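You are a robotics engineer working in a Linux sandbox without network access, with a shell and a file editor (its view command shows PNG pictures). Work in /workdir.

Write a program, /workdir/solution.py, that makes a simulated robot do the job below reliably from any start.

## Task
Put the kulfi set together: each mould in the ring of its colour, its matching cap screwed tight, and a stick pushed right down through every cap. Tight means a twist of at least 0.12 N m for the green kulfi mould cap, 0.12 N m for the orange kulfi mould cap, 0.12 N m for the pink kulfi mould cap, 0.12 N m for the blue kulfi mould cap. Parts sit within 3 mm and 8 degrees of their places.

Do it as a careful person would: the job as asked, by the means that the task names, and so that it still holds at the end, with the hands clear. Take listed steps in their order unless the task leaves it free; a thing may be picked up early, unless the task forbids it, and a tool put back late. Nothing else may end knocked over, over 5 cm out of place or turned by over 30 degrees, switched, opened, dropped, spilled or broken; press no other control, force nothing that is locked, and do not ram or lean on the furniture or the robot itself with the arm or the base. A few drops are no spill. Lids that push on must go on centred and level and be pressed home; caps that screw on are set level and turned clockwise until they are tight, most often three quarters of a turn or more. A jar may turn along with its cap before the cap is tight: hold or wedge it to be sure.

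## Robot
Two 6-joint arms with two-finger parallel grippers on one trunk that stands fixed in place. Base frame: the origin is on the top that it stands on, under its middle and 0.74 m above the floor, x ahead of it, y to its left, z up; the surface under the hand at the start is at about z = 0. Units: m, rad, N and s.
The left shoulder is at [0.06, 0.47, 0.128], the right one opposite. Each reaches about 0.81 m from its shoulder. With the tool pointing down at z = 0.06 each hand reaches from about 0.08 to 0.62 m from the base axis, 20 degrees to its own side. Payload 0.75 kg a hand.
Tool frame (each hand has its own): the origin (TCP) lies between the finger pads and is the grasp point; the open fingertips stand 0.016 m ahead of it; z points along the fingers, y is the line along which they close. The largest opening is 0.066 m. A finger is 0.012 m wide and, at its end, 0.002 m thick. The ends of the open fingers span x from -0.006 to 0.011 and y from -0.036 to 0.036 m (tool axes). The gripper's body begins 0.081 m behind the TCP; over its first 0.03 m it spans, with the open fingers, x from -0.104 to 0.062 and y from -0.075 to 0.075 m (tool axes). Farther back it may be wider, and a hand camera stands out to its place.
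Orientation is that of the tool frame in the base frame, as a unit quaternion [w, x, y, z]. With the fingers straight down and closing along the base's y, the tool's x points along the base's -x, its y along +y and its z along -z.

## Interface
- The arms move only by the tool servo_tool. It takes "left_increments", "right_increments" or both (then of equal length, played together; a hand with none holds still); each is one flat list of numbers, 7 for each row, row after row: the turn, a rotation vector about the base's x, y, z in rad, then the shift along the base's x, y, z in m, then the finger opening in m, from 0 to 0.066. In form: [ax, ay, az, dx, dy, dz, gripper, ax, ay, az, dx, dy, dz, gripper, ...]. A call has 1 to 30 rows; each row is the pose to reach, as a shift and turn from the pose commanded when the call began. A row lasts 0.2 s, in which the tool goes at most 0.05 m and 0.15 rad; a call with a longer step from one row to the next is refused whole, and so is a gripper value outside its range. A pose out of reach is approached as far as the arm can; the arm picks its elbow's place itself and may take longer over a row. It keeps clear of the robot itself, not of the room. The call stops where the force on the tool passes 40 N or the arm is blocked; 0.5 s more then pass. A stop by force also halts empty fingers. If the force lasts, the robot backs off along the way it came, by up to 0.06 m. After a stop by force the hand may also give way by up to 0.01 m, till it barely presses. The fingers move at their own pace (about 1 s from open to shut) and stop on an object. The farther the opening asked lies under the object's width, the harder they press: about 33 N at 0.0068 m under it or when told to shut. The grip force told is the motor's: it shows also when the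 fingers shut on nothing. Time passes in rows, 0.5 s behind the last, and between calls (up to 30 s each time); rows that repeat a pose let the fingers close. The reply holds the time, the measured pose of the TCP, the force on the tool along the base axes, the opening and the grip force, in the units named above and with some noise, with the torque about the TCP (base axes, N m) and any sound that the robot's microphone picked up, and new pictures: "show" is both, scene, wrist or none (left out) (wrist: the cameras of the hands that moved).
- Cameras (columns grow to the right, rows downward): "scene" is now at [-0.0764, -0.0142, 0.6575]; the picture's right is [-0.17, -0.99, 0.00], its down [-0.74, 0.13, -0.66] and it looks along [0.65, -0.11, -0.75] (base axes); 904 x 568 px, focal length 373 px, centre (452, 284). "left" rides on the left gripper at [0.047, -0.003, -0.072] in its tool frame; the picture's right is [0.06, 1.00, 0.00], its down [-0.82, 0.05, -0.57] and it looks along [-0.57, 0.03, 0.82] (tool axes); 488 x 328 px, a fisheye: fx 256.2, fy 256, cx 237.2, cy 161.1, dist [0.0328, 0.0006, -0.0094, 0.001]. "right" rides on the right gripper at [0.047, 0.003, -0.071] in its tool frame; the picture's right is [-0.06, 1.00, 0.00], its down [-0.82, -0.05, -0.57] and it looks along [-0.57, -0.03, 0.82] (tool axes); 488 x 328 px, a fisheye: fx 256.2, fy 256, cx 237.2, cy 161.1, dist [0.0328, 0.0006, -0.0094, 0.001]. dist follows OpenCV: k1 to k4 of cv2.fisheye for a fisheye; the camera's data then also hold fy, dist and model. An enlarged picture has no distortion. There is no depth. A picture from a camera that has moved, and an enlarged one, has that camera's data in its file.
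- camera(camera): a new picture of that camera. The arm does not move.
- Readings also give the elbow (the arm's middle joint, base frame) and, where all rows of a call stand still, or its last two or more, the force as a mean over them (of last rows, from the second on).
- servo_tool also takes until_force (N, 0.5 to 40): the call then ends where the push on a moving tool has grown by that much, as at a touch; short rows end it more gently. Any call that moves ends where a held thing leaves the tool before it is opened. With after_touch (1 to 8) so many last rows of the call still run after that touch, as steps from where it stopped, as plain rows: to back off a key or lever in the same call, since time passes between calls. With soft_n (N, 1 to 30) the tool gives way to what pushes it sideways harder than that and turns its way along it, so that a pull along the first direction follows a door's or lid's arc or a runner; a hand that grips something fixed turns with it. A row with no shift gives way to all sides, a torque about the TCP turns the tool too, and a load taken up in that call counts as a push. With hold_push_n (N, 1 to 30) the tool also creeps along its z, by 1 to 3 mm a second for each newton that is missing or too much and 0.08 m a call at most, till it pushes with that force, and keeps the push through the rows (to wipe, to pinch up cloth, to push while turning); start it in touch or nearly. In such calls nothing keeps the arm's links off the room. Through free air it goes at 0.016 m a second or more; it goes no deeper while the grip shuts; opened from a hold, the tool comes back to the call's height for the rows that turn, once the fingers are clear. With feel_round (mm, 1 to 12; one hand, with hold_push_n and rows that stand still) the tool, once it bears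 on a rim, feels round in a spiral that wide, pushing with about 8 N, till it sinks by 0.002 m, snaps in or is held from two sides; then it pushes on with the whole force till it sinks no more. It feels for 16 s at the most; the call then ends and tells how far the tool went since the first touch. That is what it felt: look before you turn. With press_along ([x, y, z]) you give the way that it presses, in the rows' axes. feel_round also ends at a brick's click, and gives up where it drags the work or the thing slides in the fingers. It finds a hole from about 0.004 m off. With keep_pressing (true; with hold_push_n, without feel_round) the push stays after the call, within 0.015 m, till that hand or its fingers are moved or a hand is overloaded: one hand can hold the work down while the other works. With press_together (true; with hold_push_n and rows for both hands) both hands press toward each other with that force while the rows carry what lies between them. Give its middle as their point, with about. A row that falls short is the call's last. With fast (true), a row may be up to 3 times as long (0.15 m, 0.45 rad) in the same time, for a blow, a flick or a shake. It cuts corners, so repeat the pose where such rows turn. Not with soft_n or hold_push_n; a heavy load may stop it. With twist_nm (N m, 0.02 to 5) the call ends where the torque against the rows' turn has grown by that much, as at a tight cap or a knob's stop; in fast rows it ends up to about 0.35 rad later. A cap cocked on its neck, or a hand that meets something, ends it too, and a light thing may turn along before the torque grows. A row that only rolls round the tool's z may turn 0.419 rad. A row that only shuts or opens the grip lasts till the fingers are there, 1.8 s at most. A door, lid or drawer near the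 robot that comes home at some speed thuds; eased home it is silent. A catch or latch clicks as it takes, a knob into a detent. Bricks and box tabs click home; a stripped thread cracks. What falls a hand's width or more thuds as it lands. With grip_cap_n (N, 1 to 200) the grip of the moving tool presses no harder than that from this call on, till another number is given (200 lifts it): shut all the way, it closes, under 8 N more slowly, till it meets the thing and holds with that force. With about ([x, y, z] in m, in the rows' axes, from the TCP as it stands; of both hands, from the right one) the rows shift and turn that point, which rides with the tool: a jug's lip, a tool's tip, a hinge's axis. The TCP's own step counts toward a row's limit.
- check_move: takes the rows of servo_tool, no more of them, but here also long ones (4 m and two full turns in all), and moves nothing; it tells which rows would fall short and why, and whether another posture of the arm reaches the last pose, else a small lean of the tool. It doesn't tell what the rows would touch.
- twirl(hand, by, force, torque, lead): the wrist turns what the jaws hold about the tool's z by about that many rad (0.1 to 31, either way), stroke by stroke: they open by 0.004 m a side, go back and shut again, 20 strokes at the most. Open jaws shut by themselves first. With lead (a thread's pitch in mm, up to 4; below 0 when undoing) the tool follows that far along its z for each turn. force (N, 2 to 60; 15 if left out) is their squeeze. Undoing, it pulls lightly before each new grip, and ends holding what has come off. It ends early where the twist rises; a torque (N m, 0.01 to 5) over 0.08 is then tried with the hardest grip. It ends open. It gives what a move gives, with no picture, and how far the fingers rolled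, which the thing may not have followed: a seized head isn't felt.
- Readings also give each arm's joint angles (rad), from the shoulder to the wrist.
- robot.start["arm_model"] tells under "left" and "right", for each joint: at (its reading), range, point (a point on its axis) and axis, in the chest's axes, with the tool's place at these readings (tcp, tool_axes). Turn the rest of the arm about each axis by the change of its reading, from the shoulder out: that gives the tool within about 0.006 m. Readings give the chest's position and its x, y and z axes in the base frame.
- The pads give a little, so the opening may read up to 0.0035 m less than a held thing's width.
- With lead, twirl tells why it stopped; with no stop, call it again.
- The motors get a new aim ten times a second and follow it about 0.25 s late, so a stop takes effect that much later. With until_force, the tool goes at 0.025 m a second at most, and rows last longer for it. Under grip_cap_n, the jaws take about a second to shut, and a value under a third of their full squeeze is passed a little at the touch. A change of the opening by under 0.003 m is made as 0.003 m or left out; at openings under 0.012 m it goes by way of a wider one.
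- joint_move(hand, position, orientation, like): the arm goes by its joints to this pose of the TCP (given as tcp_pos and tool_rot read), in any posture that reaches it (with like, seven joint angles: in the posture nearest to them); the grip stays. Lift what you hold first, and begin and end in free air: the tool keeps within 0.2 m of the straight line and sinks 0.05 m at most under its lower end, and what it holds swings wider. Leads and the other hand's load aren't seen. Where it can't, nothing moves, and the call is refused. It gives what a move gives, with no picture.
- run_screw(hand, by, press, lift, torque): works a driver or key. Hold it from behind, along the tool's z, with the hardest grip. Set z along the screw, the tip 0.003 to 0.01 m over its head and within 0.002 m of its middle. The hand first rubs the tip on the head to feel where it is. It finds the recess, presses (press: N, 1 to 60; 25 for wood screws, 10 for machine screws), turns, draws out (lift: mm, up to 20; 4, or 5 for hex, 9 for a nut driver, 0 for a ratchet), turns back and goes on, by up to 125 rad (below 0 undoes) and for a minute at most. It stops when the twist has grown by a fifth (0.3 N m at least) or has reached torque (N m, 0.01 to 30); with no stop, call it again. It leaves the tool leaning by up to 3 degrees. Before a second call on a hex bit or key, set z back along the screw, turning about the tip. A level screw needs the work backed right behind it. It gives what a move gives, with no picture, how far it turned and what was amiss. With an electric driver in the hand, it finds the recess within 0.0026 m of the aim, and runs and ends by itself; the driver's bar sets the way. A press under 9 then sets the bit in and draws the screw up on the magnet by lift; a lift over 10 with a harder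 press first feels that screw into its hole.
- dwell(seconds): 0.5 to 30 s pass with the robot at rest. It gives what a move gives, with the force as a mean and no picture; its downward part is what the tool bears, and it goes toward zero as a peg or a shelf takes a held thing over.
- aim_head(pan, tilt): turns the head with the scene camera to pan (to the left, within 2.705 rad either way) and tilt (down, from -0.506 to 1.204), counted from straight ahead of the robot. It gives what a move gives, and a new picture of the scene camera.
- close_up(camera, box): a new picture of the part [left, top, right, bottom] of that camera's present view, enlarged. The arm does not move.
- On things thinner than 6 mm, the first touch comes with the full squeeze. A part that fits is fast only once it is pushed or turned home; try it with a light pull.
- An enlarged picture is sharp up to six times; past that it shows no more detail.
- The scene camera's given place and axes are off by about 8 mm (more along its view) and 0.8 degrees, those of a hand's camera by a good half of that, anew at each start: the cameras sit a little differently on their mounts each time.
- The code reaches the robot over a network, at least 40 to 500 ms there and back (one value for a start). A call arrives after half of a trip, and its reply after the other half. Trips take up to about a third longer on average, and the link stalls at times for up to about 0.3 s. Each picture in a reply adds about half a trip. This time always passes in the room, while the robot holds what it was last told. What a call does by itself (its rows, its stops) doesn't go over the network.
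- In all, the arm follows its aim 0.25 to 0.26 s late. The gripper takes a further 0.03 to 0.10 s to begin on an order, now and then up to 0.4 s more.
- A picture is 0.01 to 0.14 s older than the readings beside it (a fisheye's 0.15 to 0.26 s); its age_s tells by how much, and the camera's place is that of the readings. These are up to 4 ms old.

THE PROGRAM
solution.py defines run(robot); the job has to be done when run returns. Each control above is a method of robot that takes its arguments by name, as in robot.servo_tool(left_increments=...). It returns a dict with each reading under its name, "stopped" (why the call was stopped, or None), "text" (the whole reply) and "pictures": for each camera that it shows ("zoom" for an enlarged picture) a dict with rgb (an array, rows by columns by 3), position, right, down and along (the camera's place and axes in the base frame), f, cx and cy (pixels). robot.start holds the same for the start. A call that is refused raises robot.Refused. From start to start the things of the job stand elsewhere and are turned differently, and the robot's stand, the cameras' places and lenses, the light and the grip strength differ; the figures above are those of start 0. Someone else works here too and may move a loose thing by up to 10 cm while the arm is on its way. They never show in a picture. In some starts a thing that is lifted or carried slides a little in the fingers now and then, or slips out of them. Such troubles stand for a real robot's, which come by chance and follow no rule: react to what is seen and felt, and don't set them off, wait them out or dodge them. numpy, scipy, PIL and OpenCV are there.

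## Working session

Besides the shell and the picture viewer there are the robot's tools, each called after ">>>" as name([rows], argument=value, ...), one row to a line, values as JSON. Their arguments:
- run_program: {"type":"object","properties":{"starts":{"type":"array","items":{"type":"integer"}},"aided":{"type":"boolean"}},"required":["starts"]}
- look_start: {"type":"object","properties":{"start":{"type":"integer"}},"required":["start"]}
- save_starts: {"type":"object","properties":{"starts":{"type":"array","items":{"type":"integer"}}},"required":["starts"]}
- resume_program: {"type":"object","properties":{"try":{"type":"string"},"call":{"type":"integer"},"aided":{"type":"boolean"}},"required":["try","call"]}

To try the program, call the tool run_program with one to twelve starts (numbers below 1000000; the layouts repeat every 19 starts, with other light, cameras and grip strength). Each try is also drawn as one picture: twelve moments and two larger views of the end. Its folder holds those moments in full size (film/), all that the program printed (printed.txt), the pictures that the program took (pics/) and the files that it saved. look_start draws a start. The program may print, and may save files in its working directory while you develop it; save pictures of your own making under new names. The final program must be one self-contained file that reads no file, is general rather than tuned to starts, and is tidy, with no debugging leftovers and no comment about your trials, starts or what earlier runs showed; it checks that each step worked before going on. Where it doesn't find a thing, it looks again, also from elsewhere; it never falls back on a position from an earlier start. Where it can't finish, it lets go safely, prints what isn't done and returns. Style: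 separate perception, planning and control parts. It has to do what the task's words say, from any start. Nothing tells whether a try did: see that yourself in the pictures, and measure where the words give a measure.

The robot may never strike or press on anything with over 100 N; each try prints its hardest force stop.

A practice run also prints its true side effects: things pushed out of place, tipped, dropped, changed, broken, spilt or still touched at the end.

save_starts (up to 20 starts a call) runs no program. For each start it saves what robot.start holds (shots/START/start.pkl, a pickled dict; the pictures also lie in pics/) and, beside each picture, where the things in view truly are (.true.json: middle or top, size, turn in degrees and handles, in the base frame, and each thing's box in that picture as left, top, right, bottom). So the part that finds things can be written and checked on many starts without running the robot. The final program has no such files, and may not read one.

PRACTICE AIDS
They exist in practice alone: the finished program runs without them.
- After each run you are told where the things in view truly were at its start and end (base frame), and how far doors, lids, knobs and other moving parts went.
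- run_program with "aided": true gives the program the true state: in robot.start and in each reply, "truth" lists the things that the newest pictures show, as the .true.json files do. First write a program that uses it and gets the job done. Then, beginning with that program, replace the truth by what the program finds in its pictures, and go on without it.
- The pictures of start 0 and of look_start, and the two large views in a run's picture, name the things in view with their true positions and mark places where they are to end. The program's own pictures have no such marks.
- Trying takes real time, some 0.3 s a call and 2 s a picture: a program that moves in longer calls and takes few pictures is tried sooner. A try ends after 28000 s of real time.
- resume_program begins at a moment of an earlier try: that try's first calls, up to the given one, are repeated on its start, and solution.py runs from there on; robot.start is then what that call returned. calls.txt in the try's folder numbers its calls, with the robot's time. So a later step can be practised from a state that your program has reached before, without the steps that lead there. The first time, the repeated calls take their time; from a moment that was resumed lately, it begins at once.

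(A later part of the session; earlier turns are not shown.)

```bash
cd /workdir && cat src/50_plans.py
```

```text
# ======================================================================================
# Planning: where to look, grasp, hand over and put down
# ======================================================================================

# The fingers' opening before the grasp and on the part, their squeeze, how far off the hand first
# looks at the part, how far above its home it has to be to pass into it, and the room left to others.
Handling = namedtuple("Handling", "opening width force standoff entry margin", defaults=[0.006])
HANDLING = {"mould": Handling(OPEN, 0.043, 18, 0.095, 0.07), "cap": Handling(OPEN, 0.051, 18, 0.07, 0.02),
            "stick": Handling(0.026, 0.005, 40, 0.055, 0.095)}
# Spots by which a hemmed-in part can be taken: how far along it, how deep in the fingers, how thick.
Spot = namedtuple("Spot", "height depth width")
SPOTS = {"mould": [Spot(0.02, 0.008, 0.026), Spot(0.057, 0.008, 0.044), Spot(0.09, 0.008, 0.043)],
         "cap": [Spot(0.0175, 0.0135, 0.013), Spot(0.008, 0.012, 0.05)],
         "stick": [Spot(height, 0.014, 0.005) for height in (0.012, 0.04, 0.0725, 0.105, 0.133)]}
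LIFT, SCREWING_REACH, ROLL_LIMIT = 0.045, 0.558, 2.8
LEANS = np.radians([0, 10, -10, 17, -17, 24, -24, 32, -32, 45, -45])
STICK_TIP_IN_SIGHT = (-0.03, 0.048)
MEETING = np.array([0.24, 0, 0.32])
Reach = namedtuple("Reach", "cost tool")


def plan_calibration(kinematics, world):
    """Joint poses, varied in lean and roll, from which the hand's camera sees the rings."""
    rings = sorted((world.ring(c) for c in COLOURS), key=kinematics.distance)
    target, obstacles, poses = (rings[0] + 2 * rings[1]) / 3, world.obstacles(), []
    for roll, least_lean in ((-2.7, 0), (-1.4, 0.7), (0, 0), (1.4, 0.5), (2.7, 0.3)):
        for lean, distance in itertools.product(np.arange(least_lean, 1.2, 0.1), (0.13, 0.16, 0.19, 0.22)):
            q = kinematics.solve(kinematics.facing(target, lean, roll) @ Pose([0.01, 0, -distance]))
            if q is not None and obstacles.clearance(arm_balls(kinematics, q, hand_balls(OPEN))) > 0.04:
                poses.append(q)
                break
    return poses


def plan_look(kinematics, point, roll, sight):
    """The least leaning pose of the tool that has a point at `sight` in its axes."""
    for lean in np.radians(np.arange(0, 70, 2)):
        tool = kinematics.facing(point, lean, roll) @ Pose(-np.array(sight))
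        if kinematics.solve(tool) is not None:
            return tool
    raise Setback("a place is too far off to look at")


def usual_spot(kind, lean):
    from_top = math.cos(lean) > 0.6
    height, depth = {"mould": ((0.057, 0), (0.087, 0)), "cap": ((0.006, 0.011), (0.0085, 0.011)),
                     "stick": ((0.0725, 0.014), (0.125, 0.008))}[kind][from_top]
    return Spot(height, depth, HANDLING[kind].width)


def handling_at(kind, spot):
    """How to take a part by an unusual spot: with the fingers barely open and close to other things."""
    return HANDLING[kind]._replace(opening=spot.width + 0.013, width=spot.width, margin=0.002) if spot else HANDLING[kind]


def held(thing, lean, spot=None):
    """The part as it sits in the hand (tool axes); at lean 0 the tool points straight at its top."""
    height, depth, _ = spot or usual_spot(thing.kind, lean)
    pad = Pose([0.001 if thing.kind == "cap" else 0.0025, 0, depth], yawed(0, math.pi + lean))
    return thing.at(pad @ Pose(-UP * height))


def held_height(load):
    """How far along a held part the tool's origin lies."""
    return load.pose.inverse().p[2]


def held_from_top(load):
    return load.pose.axis[2] < -0.6


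def backed(tool, distance):
    return tool + -distance * tool.axis


def aligned(tool, load, pose):
    """The tool, turned and shifted as little as it takes to have the held part at a pose."""
    R = swing(tool.R @ load.pose.axis, pose.axis) @ tool.R
    return Pose(pose.p - R @ load.pose.p, R)


def tool_poses(pose, load, count):
    """Poses of the tool, all round the part's axis, that have the held part at this pose."""
    upright = along(pose.p, pose.axis)
    return [upright @ Pose(R=yawed(spin)) @ load.pose.inverse() for spin in np.arange(count) * 2 * math.pi / count]


def strain(q):
    """How awkward a posture is."""
    near_limit = np.maximum(0.15 - np.minimum(q - Kinematics.LOW, Kinematics.HIGH - q), 0)
    return 0.15 * abs(q[5]) + 0.6 * abs(q[3]) + 6 * near_limit.sum()


def plan_reach(kinematics, obstacles, pose, load, rise, rivals=(), spot=None):
    """The best Reach for having a held part at a pose, or None.

    The hand also has to be able to back off from there, and to rise by so much. `rivals` are
    places of things like it, which its camera had better not see in one line with the part.
    """
    handling, best = handling_at(load.kind, spot), None
    hand = hand_balls(handling.opening)
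    for tool in tool_poses(pose, load, 36):
        joints = [kinematics.solve(tool)]
        if joints[0] is None or lowest(placed(tool, hand)) < -0.002 or lowest(placed(tool, HAND_BODY)) < 0.012:
            continue
        joints += [kinematics.solve(backed(tool, handling.standoff)), kinematics.solve(tool + UP * rise)]
        if all(q is not None and abs(q[5] - joints[0][5]) < 1 for q in joints):
            clear = min(obstacles.clearance(arm_balls(kinematics, q, hand)) for q in joints)
            cost = max(strain(q) for q in joints) + 100 * max(0.025 - clear, 0)
            cost += 200 * sum(max(0.018 - abs((rival - tool.p) @ tool.R[:, 1]), 0) for rival in rivals)
            if clear > handling.margin and (best is None or cost < best.cost):
                best = Reach(cost, tool)
    return best


def plan_fitting(kinematics, world, load, colour):
    """The best Reach for putting a held part into the set at a ring, or None."""
    home, slant = world.home(load.kind, colour), angle(load.pose.axis, -UP)
    if load.kind == "cap":
        is_nearer_arm = kinematics.side * home.p[1] >= 0
        in_reach = kinematics.distance(home.p) < SCREWING_REACH + (0.025 if is_nearer_arm else 0.006)
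        possible = in_reach and slant < 0.1 and held_height(load) < CAP_TOP + 0.012
        return Reach(10 * kinematics.distance(home.p), kinematics.facing(home.p)) if possible else None
    if slant > 0.85 or (load.kind == "stick" and not STICK_TIP_IN_SIGHT[0] < load.pose.p[0] < STICK_TIP_IN_SIGHT[1]):
        return None
    there = [thing for (_, ring), thing in world.fitted.items() if ring == colour]
    reach = plan_reach(kinematics, world.obstacles(there), home, load, HANDLING[load.kind].entry + 0.005)
    return reach and Reach(reach.cost + 4 * slant, reach.tool)


def plan_taking(kinematics, world, thing, colour):
    """The cost of the best way for a hand to hold a part so as to fit it, and that hold; or None."""
    options = []
    for lean in LEANS[np.abs(LEANS) < 0.6]:
        reach = plan_fitting(kinematics, world, held(thing, lean), colour)
        if reach:
            options.append((reach.cost, held(thing, lean)))
    return min(options, key=lambda option: option[0], default=None)


def grasps(kinematics, world, thing, spot=None):
    """The ways for a hand to take a resting part: (Reach, hold), least leaning first."""
    obstacles = world.obstacles([thing])
    rivals = [other.middle for other in world.loose if other is not thing and other.colour == thing.colour == "wood"]
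    square = math.pi / 2 * round(angle(thing.pose.axis, UP) / (math.pi / 2))
    for lean in LEANS[np.abs(LEANS) < (0.35 if thing.kind == "stick" else 0.8)]:
        for way in (1, -1) if thing.lying else (1,):
            load = held(thing, way * (square + lean), spot)
            reach = plan_reach(kinematics, obstacles, thing.pose, load, LIFT, rivals, spot)
            if reach and not world.has_failed_twice(reach.tool):
                yield Reach(reach.cost + 3 * abs(lean), reach.tool), load


def plan_regrip(kinematics, world, stick):
    """The best Reach for taking hold of a stick that stands in a cap."""
    reach = min((reach for reach, _ in grasps(kinematics, world, stick)), key=lambda reach: reach.cost, default=None)
    if not reach:
        raise Setback("a stick that stands too high is out of reach")
    return reach


Pick = namedtuple("Pick", "cost arm tool spot", defaults=[None])


def can_hand_over(load):
    """Whether the top of a held part is free for the other hand; either end of a stick will do."""
    return load.kind == "stick" or not held_from_top(load)


def plan_pick(arms, world, thing, colour):
    """The best Pick from which a part gets to its ring, at once or by a handover; or None."""
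    picks = []
    for arm, other in (arms, arms[::-1]):
        taking = plan_taking(other.kinematics, world, thing, colour)
        for reach, load in grasps(arm.kinematics, world, thing):
            fitting = plan_fitting(arm.kinematics, world, load, colour)
            if fitting:
                picks.append(Pick(reach.cost + fitting.cost, arm, reach.tool))
            elif taking and can_hand_over(load):
                picks.append(Pick(reach.cost + taking[0] + 4, arm, reach.tool))
    return min(picks, key=lambda pick: pick.cost, default=None)


def free_spots(world, thing):
    """Clear places on the table between the arms, the roomiest and most central first."""
    obstacles, spots = world.obstacles([thing]), []
    for x, y in itertools.product(np.arange(0.06, 0.45, 0.02), np.arange(-0.26, 0.27, 0.02)):
        room = obstacles.clearance(np.array([[x, y, 0.03, 0.026], [x, y, 0.11, 0.05]]))
        if room > 0.015:
            spots.append((abs(y) + 0.3 * x - 3 * min(room, 0.06), np.array([x, y, 0])))
    return [spot for _, spot in sorted(spots, key=lambda entry: entry[0])]


def plan_relay(arms, arm, world, thing, loads, colour):
    """A hold, and the pose in which to put the part down, so that it gets on to its ring; or None."""
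    obstacles, best = world.obstacles([thing]), (np.inf, None)
    for tried, spot in enumerate(free_spots(world, thing)[:50]):
        options = ((plan_reach(arm.kinematics, obstacles, rest + spot, load, LIFT), load, rest + spot) for load in loads
                   for rest in resting_poses(thing.kind)[:4] if abs(rest.axis[2] + load.pose.axis[2]) < 0.65)
        reach, load, rest = next((option for option in options if option[0]), (None,) * 3)
        onward = reach and plan_pick(arms, world.without(thing), thing.at(rest), colour)
        if onward:
            cost = reach.cost + onward.cost + 2 * (load is not loads[0]) + 0.1 * tried
            best = min(best, (cost, (load, rest)), key=lambda entry: entry[0])
        if best[1] and tried >= 4:
            break
    return best[1]


def plan_relay_pick(arms, world, thing, colour):
    """A Pick from which a part gets to its ring by being put down on the way, or None."""
    for arm in sorted(arms, key=lambda arm: arm.kinematics.distance(thing.middle)):
        ways = sorted(grasps(arm.kinematics, world, thing), key=lambda way: way[0].cost)
        plan = ways and plan_relay(arms, arm, world, thing, [load for _, load in ways], colour)
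        if plan:
            return next(Pick(reach.cost, arm, reach.tool) for reach, load in ways if load is plan[0])
    return None


def plan_tight_pick(arms, world, thing, _):
    """A Pick that gets a hemmed-in part out by any spot that the fingers can get at, or None."""
    spots = [spot for spot in SPOTS[thing.kind]
             if thing.lying or (spot.height - BULK[thing.kind]) * thing.pose.axis[2] >= 0]
    picks = [Pick(reach.cost, arm, reach.tool, spot) for arm, spot in itertools.product(arms, spots)
             for reach, _ in grasps(arm.kinematics, world, thing, spot)]
    return min(picks, key=lambda pick: pick.cost, default=None)


def plan_letting_go(kinematics, world, hand):
    """A pose of the tool that has the hand and its load just above a clear place, or None."""
    obstacles = world.obstacles()
    for spot, lean in itertools.product(free_spots(world, None), (0.5, 0)):
        tool = kinematics.facing(spot, lean)
        tool = tool + UP * (0.015 - lowest(placed(tool, hand)))
        joints = [kinematics.solve(pose) for pose in (tool, tool + UP * LIFT, backed(tool, 0.1))]
        if all(q is not None and obstacles.clearance(arm_balls(kinematics, q, hand)) > 0.01 for q in joints):
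            return tool
    return None


def plan_search(kinematics, world):
    """Joint poses from which the hand's camera sees what the head may not: behind the stand first."""
    obstacles = world.obstacles(table=True)
    behind = world.stand.p * LEVEL + X * 0.08 + Y * 0.1 * kinematics.side
    for x, y in (behind[:2] * [1, kinematics.side], (0.55, 0.3), (0.45, 0.5), (0.25, 0.25), (0.1, 0.15)):
        for lean in np.arange(0, 1, 0.1):
            q = kinematics.solve(kinematics.facing(np.array([x, y * kinematics.side, 0]), lean) @ Pose([0.1, 0, -0.27]))
            if q is not None and obstacles.clearance(arm_balls(kinematics, q, hand_balls(OPEN))) > 0.04:
                yield q
                break


def plan_drag(arms, world):
    """A ring and a pull on it that bring all rings within reach for screwing; or None.

    The stand stays close to where it was found and clear of the other things.
    """
    offsets = np.array([ring_offset(colour) for colour in COLOURS])
    outline = np.array([(x, y, -0.04, 0.012) for x in np.linspace(-0.17, 0.17, 18) for y in (-0.05, 0.05)])

    def excess(stand):
        return max(min(arm.kinematics.distance(ring) for arm in arms) for ring in stand @ offsets) - SCREWING_REACH

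    if excess(world.stand) < 0.004:
        return None
    around, best = world.obstacles(world.fitted.values(), stand=False), (20 * excess(world.stand), None)
    empty = [colour for colour in COLOURS if ("mould", colour) not in world.fitted]
    for colour, heading in itertools.product(empty, np.radians(np.arange(0, 360, 10))):
        stand, step = world.stand, yawed(heading)[:, 0] * 0.004
        for count in range(1, 20):
            lever = stand.R @ ring_offset(colour)
            spin = np.cross(lever, step) / (STAND_GYRATION ** 2 + lever @ lever)
            stand = stand.nudged(np.r_[step - np.cross(spin, lever), spin])
            moved = world.origin.step_to(stand)
            if length(moved[:3]) > 0.04 or abs(moved[5]) > 0.38 or around.clearance(placed(stand, outline)) < 0.002:
                break
            cost = 20 * max(excess(stand) + 0.004, 0) + length(moved[:3]) + 0.1 * abs(moved[5])
            best = min(best, (cost, (colour, step * count)), key=lambda entry: entry[0])
    return best[1]


def plan_handover(giver, taker, world, given, taken):
    """Poses of the two tools at which one hand can take a part from the other, or None."""
    obstacles, handling, best = world.obstacles(table=True), HANDLING[given.kind], (np.inf, None)

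    def postures(kinematics, pose, load, opening):
        for tool in tool_poses(pose, load, 24):
            near, far = kinematics.solve(tool), kinematics.solve(backed(tool, handling.standoff))
            if near is not None and far is not None and np.abs(near - far).max() < 0.8 and min(near[4], far[4]) > 0.35:
                balls = arm_balls(kinematics, near, hand_balls(opening))
                if obstacles.clearance(balls) > 0.03:
                    yield strain(near), tool, balls

    for tilt in np.radians([0, 20, -20, 45, -45]):
        axis = Y * taker.side * math.cos(tilt) + UP * math.sin(tilt)
        pose = along(MEETING - axis * BULK[given.kind], axis)
        for gives, takes in itertools.product(postures(giver, pose, given, handling.opening),
                                              list(postures(taker, pose, taken, handling.opening))):
            apart = separation(gives[2], takes[2])
            cost = gives[0] + takes[0] + 200 * max(0.035 - apart, 0)
            if apart > 0.008 and cost < best[0]:
                best = cost, (gives[1], takes[1])
    return best[1]
```

```bash
cd /workdir && cat src/60_control.py src/90_run.py dev/hook.py
```

```text
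# ======================================================================================
# Control: the arms and the cameras
# ======================================================================================


class Stopped(Setback):
    """A move ended early; the message is the robot's reason."""


class Arm:
    """One arm, driven in joint space with its calibration and its friction allowed for.

    The motors' aim has to lead the joints by their sag plus their friction in the direction of
    motion. So the aim is kept track of, and the lead that each way takes is learnt while moving.
    """

    SAG = np.array([0, -0.011, -0.011, 0, -0.002, 0])
    FRICTION = np.array([0.004, 0.011, 0.013, 0.004, 0.0035, 0.006])
    STIFFNESS = np.array([43, 220, 165, 10, 37, 10])
    ONE_CALL_SWEEP = 2.18  # a stop on torque counts from its call's start, so a stroke must not be split

    def __init__(self, rig, name):
        self.rig, self.name = rig, name
        self.kinematics = Kinematics(1 if name == "left" else -1)
        self.signs = np.array([-1, 1, 1, -1, 1, -1]) if name == "left" else np.ones(6)
        self.offsets, self.friction = np.zeros(6), {1: self.FRICTION.copy(), -1: self.FRICTION.copy()}
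        start = rig.reply
        model = start["arm_model"][name]
        tool = Pose(np.add(model["tcp"], start["chest position"]), squared_up(model["tool_axes"]))
        self.mount = tool.inverse() @ stated_pose(start["pictures"][name])
        self.opening, self.load, self.width = OPEN, None, 0.0
        self.take_readings(start)
        self.aim = self.kinematics.joints(self.reading) + self.SAG

    def take_readings(self, reply):
        self.encoders = np.delete(reply[self.name + "_joint angles"], 2) * self.signs
        self.reading = Pose(reply[self.name + "_tcp_pos"], self.kinematics.pose(self.encoders).R)
        self.gap = reply[self.name + "_finger_gap"]
        self.force = np.array(reply[self.name + "_force"])
        self.torque = np.array(reply[self.name + "_wrist_torque"])

    @property
    def pose(self):
        """Where the tool truly is."""
        fk = self.kinematics.pose
        return fk(self.encoders + self.offsets) @ fk(self.encoders).inverse() @ self.reading

    @property
    def joints(self):
        return self.encoders + self.offsets

    @property
    def balls(self):
        return hand_balls(self.gap, self.load)

    @property
    def carried(self):
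        """The held part where it is in the room."""
        return self.load.at(self.pose @ self.load.pose)

    @property
    def is_holding(self):
        """Whether the shut fingers stand as far apart as the part that they took is thick."""
        return self.opening == 0 and abs(self.gap - self.width) < min(0.006, 0.7 * self.width)

    def aim_along(self, aims, pace=1.0, **options):
        """Send the motors' aim through these joint readings, at a share of full speed."""
        fk, rows, last = self.kinematics.pose, [], self.aim
        for aim in aims:
            probes = [fk(q) for q in np.linspace(last, aim, 9)]
            steps = np.array([a.step_to(b) for a, b in zip(probes, probes[1:])]).reshape(-1, 2, 3)
            count = 8 * (np.linalg.norm(steps, axis=2) / (0.042, 0.135)).max() / pace
            rows += list(np.linspace(last, aim, 2 + int(count))[1:])
            last = aim
        for first in range(0, len(rows), 30):
            origin, flat = fk(self.aim), []
            for self.aim in rows[first:first + 30]:
                step = origin.step_to(fk(self.aim))
                flat += [*step[3:], *step[:3], self.opening]
            reply = self.rig.call("servo_tool", **{self.name + "_increments": [float(v) for v in flat]}, **options)
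            if reply["stopped"] or "out of reach" in reply["text"]:
                self.aim = self.kinematics.joints(self.reading)
                raise Stopped(reply["stopped"] or f"the {self.name} arm fell short")

    def glide(self, waypoints, pace=1.0, most=1.2):
        """Move through joint waypoints; the lead is at most so many times the friction."""
        start = last = self.joints
        lead, aims = self.aim + self.offsets - last, []
        for q in waypoints:
            way = np.sign(q - last) * (np.abs(q - last) > 0.0008)
            friction = np.where(way > 0, self.friction[1], self.friction[-1])
            kept = np.clip(way * (lead - self.SAG), 0.8 * friction, most * friction)
            lead, last = np.where(way == 0, lead, self.SAG + way * kept), q
            aims.append(q - self.offsets + lead)
        self.aim_along(aims, pace)
        lag = np.clip(way * (self.aim + self.offsets - self.joints - self.SAG), 0.3 * self.FRICTION, 2.2 * self.FRICTION)
        for sign, friction in self.friction.items():
            friction += 0.5 * (lag - friction) * (way == sign) * (sign * (self.joints - start) > 0.005)

    def fix_aim(self):
        """Name the motors' aim outright, since shifts and stops let it drift (in free air only)."""
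        aim = self.kinematics.pose(self.aim)
        x, y, z, w = Rotation.from_matrix(aim.R).as_quat()
        self.rig.call("joint_move", hand=self.name, position=aim.p.tolist(), orientation=[w, x, y, z],
                      like=np.insert(self.aim * self.signs, 2, 0).tolist())

    def travel(self, goal, obstacles):
        """Go to a joint goal over the obstacles, slowing down at the end."""
        *corners, before, _ = [self.joints] + plan_route(self.kinematics, obstacles, self.joints, goal, self.balls)
        if np.allclose(before, goal):
            before = corners.pop()
        reach = max(np.abs(goal - before).max(), 0.12)
        self.glide(corners[1:] + [before] + [goal + (before - goal) * left / reach for left in (0.1, 0.04, 0.01, 0)])
        self.fix_aim()

    def line(self, goal, step=0.012):
        """Move the tool along a straight line."""
        start = self.pose
        way = start.step_to(goal)
        count = 2 + int(max(length(way[:3]) / step, length(way[3:]) / 0.08))
        shares = np.r_[np.arange(1, count) / count, 1 - 0.3 / count, 1]
        self.glide([self.kinematics.joints(start.nudged(way * share)) for share in shares])

    def settle(self, goal, tolerance=0.0015, tries=4):
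        for _ in range(tries):
            error = self.pose.step_to(goal)
            if length(error[:3]) < tolerance and length(error[3:]) < 8 * tolerance:
                break
            self.glide([self.kinematics.joints(goal)], most=2.5)
        return length(self.pose.p - goal.p)

    def nudge(self, lead, pace=1.0):
        """Aim so far ahead of where the joints are; those without a lead are held by their friction."""
        self.aim_along([self.encoders + self.SAG + lead], pace)

    def trim(self, point, target, tolerance=0.0008, tries=10):
        """Bring a point that rides with the tool over a target, by the wrist alone."""
        boost = np.zeros(2)
        for _ in range(tries):
            error, before = (target - self.pose @ point)[:2], self.joints
            if length(error) < tolerance:
                break
            step = np.clip(np.linalg.solve(self.kinematics.jacobian(before, point)[:2, 3:5], error), -0.03, 0.03)
            way = np.sign(step) * (np.abs(step) > 0.0015)
            self.nudge(np.r_[0, 0, 0, step + way * (0.002 + boost), 0])
            boost = (boost + 0.0015) * (way * (self.joints - before)[3:5] < 0.001) * np.abs(way)
        return length((target - self.pose @ point)[:2])

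    def sink(self, distance):
        """Lower (or raise) the tool by the shoulder alone, which keeps it from straying sideways."""
        way = 1 if distance > 0 else -1
        self.nudge(SHOULDER * (distance / self.kinematics.distance(self.pose.p) + way * self.friction[way][1]))

    def press(self, force):
        """Press straight down on what the tool touches, till the force reads about so much."""
        lever, push = self.kinematics.jacobian(self.joints, np.zeros(3))[2], 0.6 * force
        for _ in range(3):
            self.nudge(SHOULDER * self.friction[1] * (force > 0) - push * lever / self.STIFFNESS, 0.3)
            if force < 20 or abs(self.force[2] - force) < 2:
                break
            push += np.clip(0.8 * (force - self.force[2]), -6, 6)

    def retreat(self, shift):
        """Move away by a shift, leaning where that is out of reach otherwise."""
        goal = self.pose + shift
        self.line(goal if self.kinematics.solve(goal) is not None else self.kinematics.leaned(goal, goal.p))

    def roll(self, to, **options):
        self.aim_along([np.r_[self.aim[:5], to - self.offsets[5]]], 1.1, **options)

    def grip(self, opening, force=None):
        if opening != self.opening or force:
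            self.opening = opening
            self.aim_along([self.aim] * 2, **({"grip_cap_n": force} if force else {}))


class Rig:
    """The robot's two arms and three cameras."""

    def __init__(self, robot):
        self.robot, self.reply = robot, robot.start
        self.arms = {name: Arm(self, name) for name in ("left", "right")}
        self.lenses = dict(robot.start["pictures"])
        self.casts = {name: colour_cast(picture) for name, picture in self.lenses.items()}
        self.scene_mount, self.head = Pose(), None

    def call(self, name, **arguments):
        try:
            reply = getattr(self.robot, name)(**arguments)
        except self.robot.Refused as refusal:
            raise Setback(f"{name} was refused: {refusal}") from None
        if "left_tcp_pos" in reply:
            for arm in self.arms.values():
                arm.take_readings(reply)
        return reply

    def other(self, arm):
        return self.arms["left" if arm.name == "right" else "right"]

    def aim_head(self, pan, tilt):
        if (pan, tilt) != self.head:
            self.head, self.lenses["scene"] = (pan, tilt), self.call("aim_head", pan=pan, tilt=tilt)["pictures"]["scene"]

    def camera_pose(self, camera):
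        if camera == "scene":
            return stated_pose(self.lenses[camera]) @ self.scene_mount
        return self.arms[camera].pose @ self.arms[camera].mount

    def look(self, camera, points=None):
        """A new view; with points, one that is enlarged to just take them in."""
        if camera != "scene":
            self.call("dwell", seconds=0.5)
        if points is None:
            picture = self.call("camera", camera=camera)["pictures"][camera]
        else:
            box = View(self.lenses[camera], self.camera_pose(camera)).box_around(points)
            picture = self.call("close_up", camera=camera, box=box)["pictures"]["zoom"]
        return View(picture, self.camera_pose(camera), self.casts[camera])



def run(robot):
    job = Job(robot)
    for stages in ((job.prepare, job.work), (job.finish,)):
        try:
            for stage in stages:
                stage()
        except Setback as setback:
            print(f"Stopped: {setback}")
    for kind, colour in job.undone():
        print(f"Not done: the {kind} at the {colour} ring")
    if not job.undone():
        print("The kulfi set is put together")

# ---- dev instrumentation (not part of the final program) ----
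import pickle, time
np.set_printoptions(suppress=True,linewidth=220,precision=4)
LOG=[]; TRUTH={}
_call=Rig.call
def _logged(self,name,**k):
    r=_call(self,name,**k)
    self.time=r.get('time_s',getattr(self,'time',0))
    LOG.append((name,k,{a:b for a,b in r.items() if a!='pictures'},list(r.get('pictures',{})),{n:a.aim.copy() for n,a in self.arms.items()}))
    for t in r.get('truth') or []:
        if t['name']!='kulfi stick': TRUTH[t['name']]=t
    if r.get('truth'): TRUTH['sticks']=[t for t in r['truth'] if t['name']=='kulfi stick']
    extra=[l for l in r['text'].split('\n') if not l.startswith(('time_s','left_','right_','chest','head pan','left joints','right joints')) and 'times; it has' not in l and not l.startswith('stops so far')]
    if extra and extra!=['taken'] and name!='check_move': print('   #',len(LOG),name,extra)
    return r
Rig.call=_logged
def mm(v): return (np.asarray(v)*1e3).round(1)
def deg(v): return np.degrees(v).round(1)
def say(*a): print(f'#{len(LOG)}',*a)
def tname(t): return f'{t.colour} kulfi mould'+(' cap' if t.kind=='cap' else '')
def tmid(t): return t.pose@(UP*{"mould":0.051,"cap":0.0102,"stick":0.0725}[t.kind])
def terr(t):
    if t.kind=='stick': T=min(TRUTH.get('sticks',[]),key=lambda s:length(s['centre']-tmid(t)),default=None)
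    else: T=TRUTH.get(tname(t))
    return T and (mm(tmid(t)-T['centre']).tolist(),'tilt',float(deg(angle(t.pose.axis,UP*np.sign(t.pose.axis[2])))),T['tilt'])
def save(): pickle.dump(LOG,open('log.pkl','wb'))

# checkpoints for resume_program
class _P(pickle.Pickler):
    def persistent_id(self,o):
        if isinstance(o,type) and globals().get(o.__name__) is o: return o.__name__
        if o is ROBOT[0]: return 'ROBOT'
class _U(pickle.Unpickler):
    def persistent_load(self,n): return ROBOT[0] if n=='ROBOT' else globals()[n]
ROBOT=[None]
def checkpoint(j,name):
    ROBOT[0]=j.rig.robot; j.rig.reply=None; j.ncalls=len(LOG)
    _P(open(f'ck_{name}.pkl','wb')).dump((j,TRUTH)); say('checkpoint',name)
def restore(robot,path):
    ROBOT[0]=robot; j,T=_U(open(path,'rb')).load(); TRUTH.update(T); LOG.extend([None]*j.ncalls)
    for a in j.arms: a.__dict__.setdefault('friction',{1:a.FRICTION.copy(),-1:a.FRICTION.copy()})
    return j
def lead_est(a):
    K=a.kinematics; q=K.joints(a.reading); P=K.pose(q)
    J=np.stack([P.step_to(K.pose(q+1e-5*d))/1e-5 for d in np.eye(6)],1)
    return a.SAG-J.T@np.r_[a.force,a.torque]/a.STIFFNESS
def lead(a): return a.aim-a.kinematics.joints(a.reading)
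def _wrap(cls,name,after):
    f=getattr(cls,name)
    def g(self,*a,**k):
        r=f(self,*a,**k); after(self,r,*a); return r
    setattr(cls,name,g)
def lean_of(load): a=load.pose.axis; return round(math.degrees(math.atan2(-a[0],-a[2])),1),round(math.degrees(a[1]),1)
def padpt(load): return mm(load.pose@(UP*usual_spot(load.kind,0 if held_from_top(load) else 2).height))
_confirm=confirm
def confirm(views,thing,loose,gate,pivot=None,axes=np.eye(3)):
    r=_confirm(views,thing,loose,gate,pivot,axes)
    seen,sup=refit(views,thing,loose,gate,pivot,axes); v=views[0]; sil=v.silhouette(seen.solid,seen.pose)>0
    sh=np.count_nonzero(sil&(v.mask(thing.colour)>0))/max(1,np.count_nonzero(sil&~hidden(v,thing.colour)))
    say('  see',thing,'OK' if r else 'NO','moved',mm(seen.middle-thing.middle),'turn',deg(angle(seen.pose.axis,thing.pose.axis)),'sup %.2f share %.2f'%(sup,sh),'err',terr(seen) if TRUTH else '')
    return r
_wrap(Job,'check_load',lambda j,r,a,*x:say('  in hand',a.name,a.load,'pad',padpt(a.load),'lean',lean_of(a.load),'gap',a.gap))
_wrap(Job,'grasp',lambda j,r,a,*x:say('grasped',a.name,a.load,'pad',padpt(a.load),'lean',lean_of(a.load),'gap',a.gap,'q',a.joints.round(2),'lead',mm(lead(a)),'est',mm(lead_est(a))))
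_wrap(Job,'release',lambda j,r,a:say('released',a.name))
LAST=[np.zeros(3)]
def confirm_ring(view, stand, colour):
    guess = stand @ Pose(ring_offset(colour))
    fit = Fit([view], stand_parts(ring_offset(colour)), guess, spread(0.01, 0.002, 1e-4, 0.01), 0.008)
    paint = fit.pose @ rim_points([(0.0286, 0, 0.0286, 0)], 24)
    shown, covered = (np.nansum(sample(view, image, paint)) for image in (view.mask(colour), hidden(view, colour) * 1))
    r=fit.pose.p - guess.p; ok=fit.support > 0.045 and shown > 0.8 * (view.shows(paint).sum() - covered)
    say('  ring',colour,'OK' if ok else 'NO','shift',mm(r),'sup %.3f'%fit.support,shown,view.shows(paint).sum(),covered)
    if ok: LAST[0]=r
    return r if ok else None
def find_opening(view, guess, radius, within=0.009):
    steps = np.arange(-within, within, 0.0002)
    middles, circle = guess + level_grid(steps, steps), rim_points([(1, 0, 1, 0)])[:24]
    brightness, scores = view.rgb.mean(2), []
    for size in radius + np.array([-0.0004, 0, 0.0004]):
        rim, hollow = (sample(view, brightness, middles + circle * (size + way * 0.0007), 1) for way in (1, -1))
        scores.append(np.nansum(np.tanh(2 * (rim - hollow) / (rim + hollow + 0.02)), axis=1) / len(circle))
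    scores = np.max(scores, 0); r=middles[scores.argmax(), 0]
    say('  opening' if view.pose.p[2]<0.55 else '  headopening',radius,'score %.2f'%scores.max(),mm(r),mm(r-guess))
    return r if scores.max() > 0.22 else None
_fm=find_stack
def find_stack(view,c,*a):
    r=_fm(view,c,*a); say('  stack',c,r and {k:mm(v).tolist() for k,v in r.items()}); return r
def _smo(j,r,a,c):
    T=[TRUTH.get(c+' kulfi mould'+x) for x in (' cap','')]
    say('  mouth miss',mm(a.carried.pose.p-r),'true',all(T) and (mm(np.subtract(T[0]['centre'],T[1]['centre'])),T[0]['tilt'],T[1]['tilt']))
_wrap(Job,'centre_cap',_smo)
def st(a): return f"z {a.pose.p[2]*1e3:.1f} xy {mm(a.pose.p[:2])} q6 {a.joints[5]:.2f} F {a.force} T {a.torque} gap {a.gap}"
def _pre(cls,name,before):
    f=getattr(cls,name)
    def g(self,*a,**k):
        before(self,*a,**k); return f(self,*a,**k)
    setattr(cls,name,g)
_wrap(Arm,'trim',lambda a,r,*x:say('  trim',mm(r)))
_wrap(Arm,'press',lambda a,r,f:f and say('  press',f,st(a)))
_wrap(Arm,'sink',lambda a,r,f:say('  sink',mm(f),st(a),'tip',mm(a.carried.pose.p) if a.load else ''))
_wrap(Job,'twist_cap',lambda j,r,a,c,*x,**k:say('twisted',c,x,r,st(a)))
_wrap(Job,'thread_stick',lambda j,r,a,*x:say('threaded',mm(r),'tip',mm(a.carried.pose.p),st(a)))
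_pre(Job,'release',lambda j,a:say('releasing',a.load,mm(a.carried.pose.p),'tilt',deg(angle(a.carried.pose.axis,UP)),st(a)))
import traceback
T0=time.time(); LIMIT=8400
class Abort(BaseException): pass
BAD=[]; MAXBAD=6
def _guard(name):
    f=getattr(Job,name)
    def g(j,*a):
        if name.startswith('fit_'):
            say('==== DO',name,*a,'t',j.rig.time,'real',round(time.time()-T0)); save()
        if name=='survey':
            if time.time()>DEADLINE or len(BAD)>=MAXBAD: raise Abort
            checkpoint(j,str(len(LOG)))
        try: return f(j,*a)
        except Setback as e: BAD.append(1); say('(setback in)',name,traceback.extract_tb(e.__traceback__)[-1].name,[x.name for x in traceback.extract_tb(e.__traceback__) if x.name!='g']); raise
        except Exception:
            print('CRASH',traceback.format_exc()); BAD.extend([1]*3); raise Setback('crash')
    setattr(Job,name,g)
for _n in ('fit_mould','fit_cap','fit_stick','survey','withdraw','bring_within_reach'): _guard(_n)
def _sp(j,r,*x):
    w=j.world; say('parts',[t.colour[0]+t.kind[0]+('L' if t.lying else ('^' if t.pose.axis[2]>0 else 'v'))+'%d,%d'%tuple(mm(t.middle[:2])) for t in w.loose],'done',len(w.done),'fitted',len(w.fitted),'leaflet',w.leaflet and mm(w.leaflet.p),TRUTH.get('leaflet',{}).get('centre'),'block',w.block and mm(w.block.p))
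_wrap(Job,'search_parts',_sp)
_wrap(Job,'track_stand',lambda j,r:say('  stand',mm(j.world.stand.p),deg(math.atan2(j.world.stand.R[1,0],j.world.stand.R[0,0]))))
_wrap(Job,'calibrate',lambda j,r:say('calibrated',*[(a.name,deg(a.offsets),mm(a.mount.p)) for a in j.arms],mm(j.rig.scene_mount.p)))
_pre(Job,'drag_stand',lambda j,c,p:say('DRAG',c,mm(p)))
_pre(Job,'hand_over',lambda j,*x:say('handover'))
_pre(Job,'put_down',lambda j,a,r:say('put_down',mm(r.p)))
_pre(Job,'let_go',lambda j,a:say('LET GO',a.load))
_pre(Job,'withdraw',lambda j:say('withdraw'))
_run=run
def run(robot):
    try: _run(robot)
    except Abort: print('ABORTED')
    finally:
        save()
        print('\n'*2+'.'*2500)
```

```bash
cd /workdir && sed -n 1,290p src/70_job.py
```

```text
# ======================================================================================
# The job: getting about and finding things
# ======================================================================================


class Surveyor:
    """Keeps the picture of the table up to date and moves the arms through it."""

    HEAD_PANS, HEAD_TILT = (-0.08, 0.5, -0.65), 0.97
    TOLERANCES = {"mould": 0.0045, "cap": 0.004, "stick": 0.007}

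    def __init__(self, robot):
        self.rig, self.world = Rig(robot), World()
        self.arms = list(self.rig.arms.values())

    def travel(self, arm, joints):
        other = self.rig.other(arm)
        arm.travel(joints, self.world.obstacles(table=True, balls=arm_balls(other.kinematics, other.joints, other.balls)))

    def move(self, arm, tool):
        self.travel(arm, arm.kinematics.joints(tool))

    def park(self, arm):
        if np.abs(arm.joints - arm.kinematics.rest()).max() > 0.15:
            self.travel(arm, arm.kinematics.rest())

    def park_both(self):
        for arm in self.arms:
            self.park(arm)

    def head_views(self):
        """Views of the table from the head, each another way, for as long as more are asked for."""
        for pan in self.HEAD_PANS:
            self.rig.aim_head(pan, self.HEAD_TILT)
            yield self.rig.look("scene")

    def hand_views(self):
        for arm in self.arms:
            for q in plan_search(arm.kinematics, self.world):
                self.travel(arm, q)
                yield self.rig.look(arm.name)
            self.park(arm)

    def stand_view(self):
        self.rig.aim_head(self.HEAD_PANS[0], self.HEAD_TILT)
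        corners = np.array(list(itertools.product((-0.17, 0.17), (-0.05, 0.05), (-0.03, 0.13))))
        return self.rig.look("scene", self.world.stand @ corners)

    def prepare(self):
        for arm in self.arms:
            arm.glide([np.r_[arm.joints[0], arm.kinematics.rest()[1:]]])
            self.park(arm)
        self.search_stand()
        self.search_parts(self.head_views())
        self.calibrate()

    def search_stand(self):
        stand = next(filter(None, map(find_stand, self.head_views())), None)
        if not stand:
            raise Setback("the stand is nowhere to be seen")
        self.world.move_stand(stand)

    def calibrate(self):
        """Let all three cameras see the stand, and so learn where the hands truly are."""
        rig, world, hands = self.rig, self.world, {}

        def sight(camera, view, joints=None):
            rough = Fit([view], stand_parts(), world.stand, spread(0.015, 0.008, 0.03, 0.1), 0.03)
            fit = Fit([view], stand_parts(), rough.pose, spread(0.02, 0.02, 0.1, 0.1), 0.005)
            return [Sighting(camera, view, fit, joints)] if fit.support > 0.4 else []

        sightings = sight("scene", self.stand_view())
        for arm in self.arms:
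            views = []
            for q in plan_calibration(arm.kinematics, world):
                self.travel(arm, q)
                views.append(rig.look(arm.name))
                sightings += sight(arm.name, views[-1], arm.kinematics.joints(arm.reading))
            self.park(arm)
            hands[arm.name] = arm.kinematics, arm.mount, views[0].rays(find_fingertips(views)) @ views[0].pose.R
        world.stand, rig.scene_mount, found = calibrate(sightings, world.stand, stated_pose(rig.lenses["scene"]), hands)
        for arm in self.arms:
            arm.offsets, arm.mount = found[arm.name]

    def track_stand(self):
        """Note where the stand is now; returns the view of it."""
        for _ in range(2):
            view = self.stand_view()
            fit = Fit([view], stand_parts(), self.world.stand, spread(0.01, 1e-6, 1e-6, 0.05), 0.008)
            if fit.support > 0.35:
                self.world.move_stand(fit.pose)
                return view
            self.search_stand()
        raise Setback("the stand is not clearly seen")

    def inspect(self, view, colour):
        """Bring what is noted of a ring into line with what is seen there; returns the kinds that are home."""
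        world = self.world
        stack = find_stack(view, colour, world.home("mould", colour), world.home("cap", colour))
        if stack is None:
            return [kind for kind in KINDS if (kind, colour) in world.fitted][:-1]
        world.note_stack(colour, stack)
        for kind in stack.keys() - {"cap"}:
            world.fitted[kind, colour].pose = world.home(kind, colour) + stack[kind]
        return [kind for kind, shift in stack.items() if length(shift) < self.TOLERANCES[kind]]

    def survey(self):
        """With the arms out of the way, check the set and find all that is not in it."""
        world = self.world
        self.park_both()
        view = self.track_stand()
        home = {(kind, colour) for colour in COLOURS for kind in self.inspect(view, colour)}
        world.done = {(kind, colour) for kind, colour in home if kind != "cap" or world.fitted[kind, colour].tight}
        self.search_parts(self.head_views())

    def search_parts(self, views):
        """Look through views until all parts are accounted for."""
        world, block = self.world, None
        world.loose = []
        for index, view in enumerate(views):
            if index == 0 or not world.leaflet:
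                world.leaflet = find_leaflet(view, world.stand) or world.leaflet
            known = [*world.fitted.values(), *(arm.carried for arm in self.arms if arm.load)]
            rings = [Thing("ring", colour, Pose(world.ring(colour)), RING) for colour in COLOURS]
            block = block or find_block(view)
            world.block = block or world.block
            found = find_standing_sticks(view, world.block) if world.block else []
            found += find_lying_sticks(view, known + found + world.loose)
            found += [thing for colour in COLOURS for thing in find_loose(view, colour, known + rings)]
            for thing in found:
                if not world.is_mirage(view.pose.p, thing):
                    world.add(thing)
            if len(world.loose) + len(known) >= len(KINDS) * len(COLOURS):
                break
        self.park_both()


# ======================================================================================
# The job: handling the parts
# ======================================================================================


class Handler(Surveyor):
    """Picks parts up, passes them on and puts them down."""

    def check_load(self, arm, view=None):
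        """Measure how the held part sits in the hand; it may have slid."""
        view, load = view or self.rig.look(arm.name), arm.load
        if not arm.is_holding:
            raise Setback(f"the {load} has slipped out of the hand")
        pivot = (load.pose.inverse() @ (UP * 0.005))[2]
        for scale in (1, 3):
            loose = np.array([0.003 * scale, 0.0004, 0.004 * scale, 0.015, 0.08 * scale, 0.015])
            seen = confirm([view], arm.carried, loose, 0.008 * scale, pivot, arm.pose.R)
            if seen:
                load.pose = arm.pose.inverse() @ seen
                return
        raise Setback(f"the {load} is not in the hand as it was")

    def grasp(self, arm, thing, tool, loose, gate=0.012, spot=None):
        """Close in on a part along the tool's axis, correcting by sight, and grip it."""
        handling = handling_at(thing.kind, spot)
        arm.grip(handling.opening)
        self.move(arm, backed(tool, handling.standoff))
        for still_to_go in (0.45 * handling.standoff, 0):
            view = self.rig.look(arm.name)
            seen = confirm([view], short_of_top(view, thing), loose, gate)
            if not seen:
                raise Setback(f"the {thing} is not where it was")
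            tool, thing.pose = seen @ thing.pose.inverse() @ tool, seen
            arm.line(backed(tool, still_to_go))
        arm.settle(tool, 0.002)
        load, arm.width = thing.at(arm.pose.inverse() @ thing.pose), handling.width
        arm.grip(0, handling.force)
        if not arm.is_holding:
            raise Setback(f"the fingers missed the {thing}")
        load.pose.p[1] -= load.middle[1]
        arm.load = load

    def release(self, arm):
        """Let go and back off."""
        handling, arm.load = HANDLING[arm.load.kind], None
        arm.grip(handling.opening)
        arm.retreat(-arm.pose.axis * handling.standoff)

    def pick_up(self, kind, colour):
        world = self.world
        if not any(thing.serves(kind, colour) for thing in world.loose):
            self.search_parts(itertools.chain(self.head_views(), self.hand_views()))
        things = [thing for thing in world.loose if thing.serves(kind, colour)]
        if not things:
            raise Setback(f"no {kind} for the {colour} ring is to be seen")
        for planner in (plan_pick, plan_relay_pick, plan_tight_pick):
            picks = [(pick, thing) for thing in things for pick in [planner(self.arms, world, thing, colour)] if pick]
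            if picks:
                break
        else:
            raise Setback(f"there is no way to get the {things[0]} to its ring")
        (_, arm, tool, spot), thing = min(picks, key=lambda e: e[0].cost + 10 * e[0].arm.kinematics.distance(e[1].middle))
        self.park(self.rig.other(arm))
        try:
            self.grasp(arm, thing, tool, resting_spread(thing), spot=spot)
        except Setback:
            world.missed.append(tool)
            raise
        world.loose.remove(thing)
        arm.line(arm.pose + UP * LIFT)
        self.check_load(arm)

    def put_down(self, arm, rest):
        reach = plan_reach(arm.kinematics, self.world.obstacles(), rest, arm.load, LIFT)
        self.move(arm, reach.tool + UP * LIFT)
        self.check_load(arm)
        tool = aligned(reach.tool, arm.load, rest)
        arm.line(tool)
        arm.settle(tool, 0.002)
        self.world.loose.append(arm.load.at(rest))
        self.release(arm)

    def let_go(self, arm):
        """Open the hand low over a clear place, however the part sits in it."""
        tool = plan_letting_go(arm.kinematics, self.world, arm.balls)
        if not tool:
            raise Setback(f"there is no room to put the {arm.load} down")
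        self.park(self.rig.other(arm))
        self.move(arm, tool + UP * LIFT)
        arm.line(tool)
        self.release(arm)

    def hand_over(self, giver, taken):
        taker = self.rig.other(giver)
        tools = plan_handover(giver.kinematics, taker.kinematics, self.world, giver.load, taken)
        if not tools:
            return False
        self.move(giver, tools[0])
        self.check_load(giver)
        thing = giver.carried
        self.grasp(taker, thing, aligned(tools[1], taken, thing.pose), spread(0.008, 0.008, 0.02, 0.02), 0.02)
        self.release(giver)
        self.check_load(taker)
        self.park(giver)
        return True

    def pass_on(self, arm, colour):
        """Hand over, or else put down, a part that can't be fitted as it is held."""
        load = arm.load
        if load.kind == "stick" and held_height(load) > STICK_LENGTH / 2:
            load.pose = load.pose @ Pose(UP * STICK_LENGTH, yawed(0, math.pi))
        taking = can_hand_over(load) and plan_taking(self.rig.other(arm).kinematics, self.world, load, colour)
        if taking and self.hand_over(arm, taking[1]):
            return
        relay = plan_relay(self.arms, arm, self.world, load, [load], colour)
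        if relay:
            self.put_down(arm, relay[1])
        else:
            self.let_go(arm)
            self.survey()

    def fetch(self, kind, colour):
        """Get a part into a hand that can fit it at the ring of this colour: that arm and its Reach."""
        for _ in range(8):
            arm = next((arm for arm in self.arms if arm.load), None)
            if not arm:
                self.pick_up(kind, colour)
            elif not arm.load.serves(kind, colour):
                self.let_go(arm)
                self.survey()
            else:
                reach = plan_fitting(arm.kinematics, self.world, arm.load, colour)
                if reach:
                    self.park(self.rig.other(arm))
                    return arm, reach
                self.pass_on(arm, colour)
        raise Setback(f"the {kind} does not get to the {colour} ring")

    def withdraw(self):
        """After a setback, bring both hands clear, keeping hold only of what is seen to be held."""
        self.rig.call("dwell", seconds=1.0)
        for arm in sorted(self.arms, key=lambda arm: bool(arm.load)):
            if not arm.is_holding:
                arm.load = None
            if not arm.load and arm.opening == 0:
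                arm.grip(min(arm.gap + 0.02, OPEN))
            if np.abs(arm.joints - arm.kinematics.rest()).max() > 0.15:
                arm.retreat(UP * 0.07 if arm.load else -arm.pose.axis * 0.05)
                arm.fix_aim()
                self.park(arm)
        for arm in self.arms:
```

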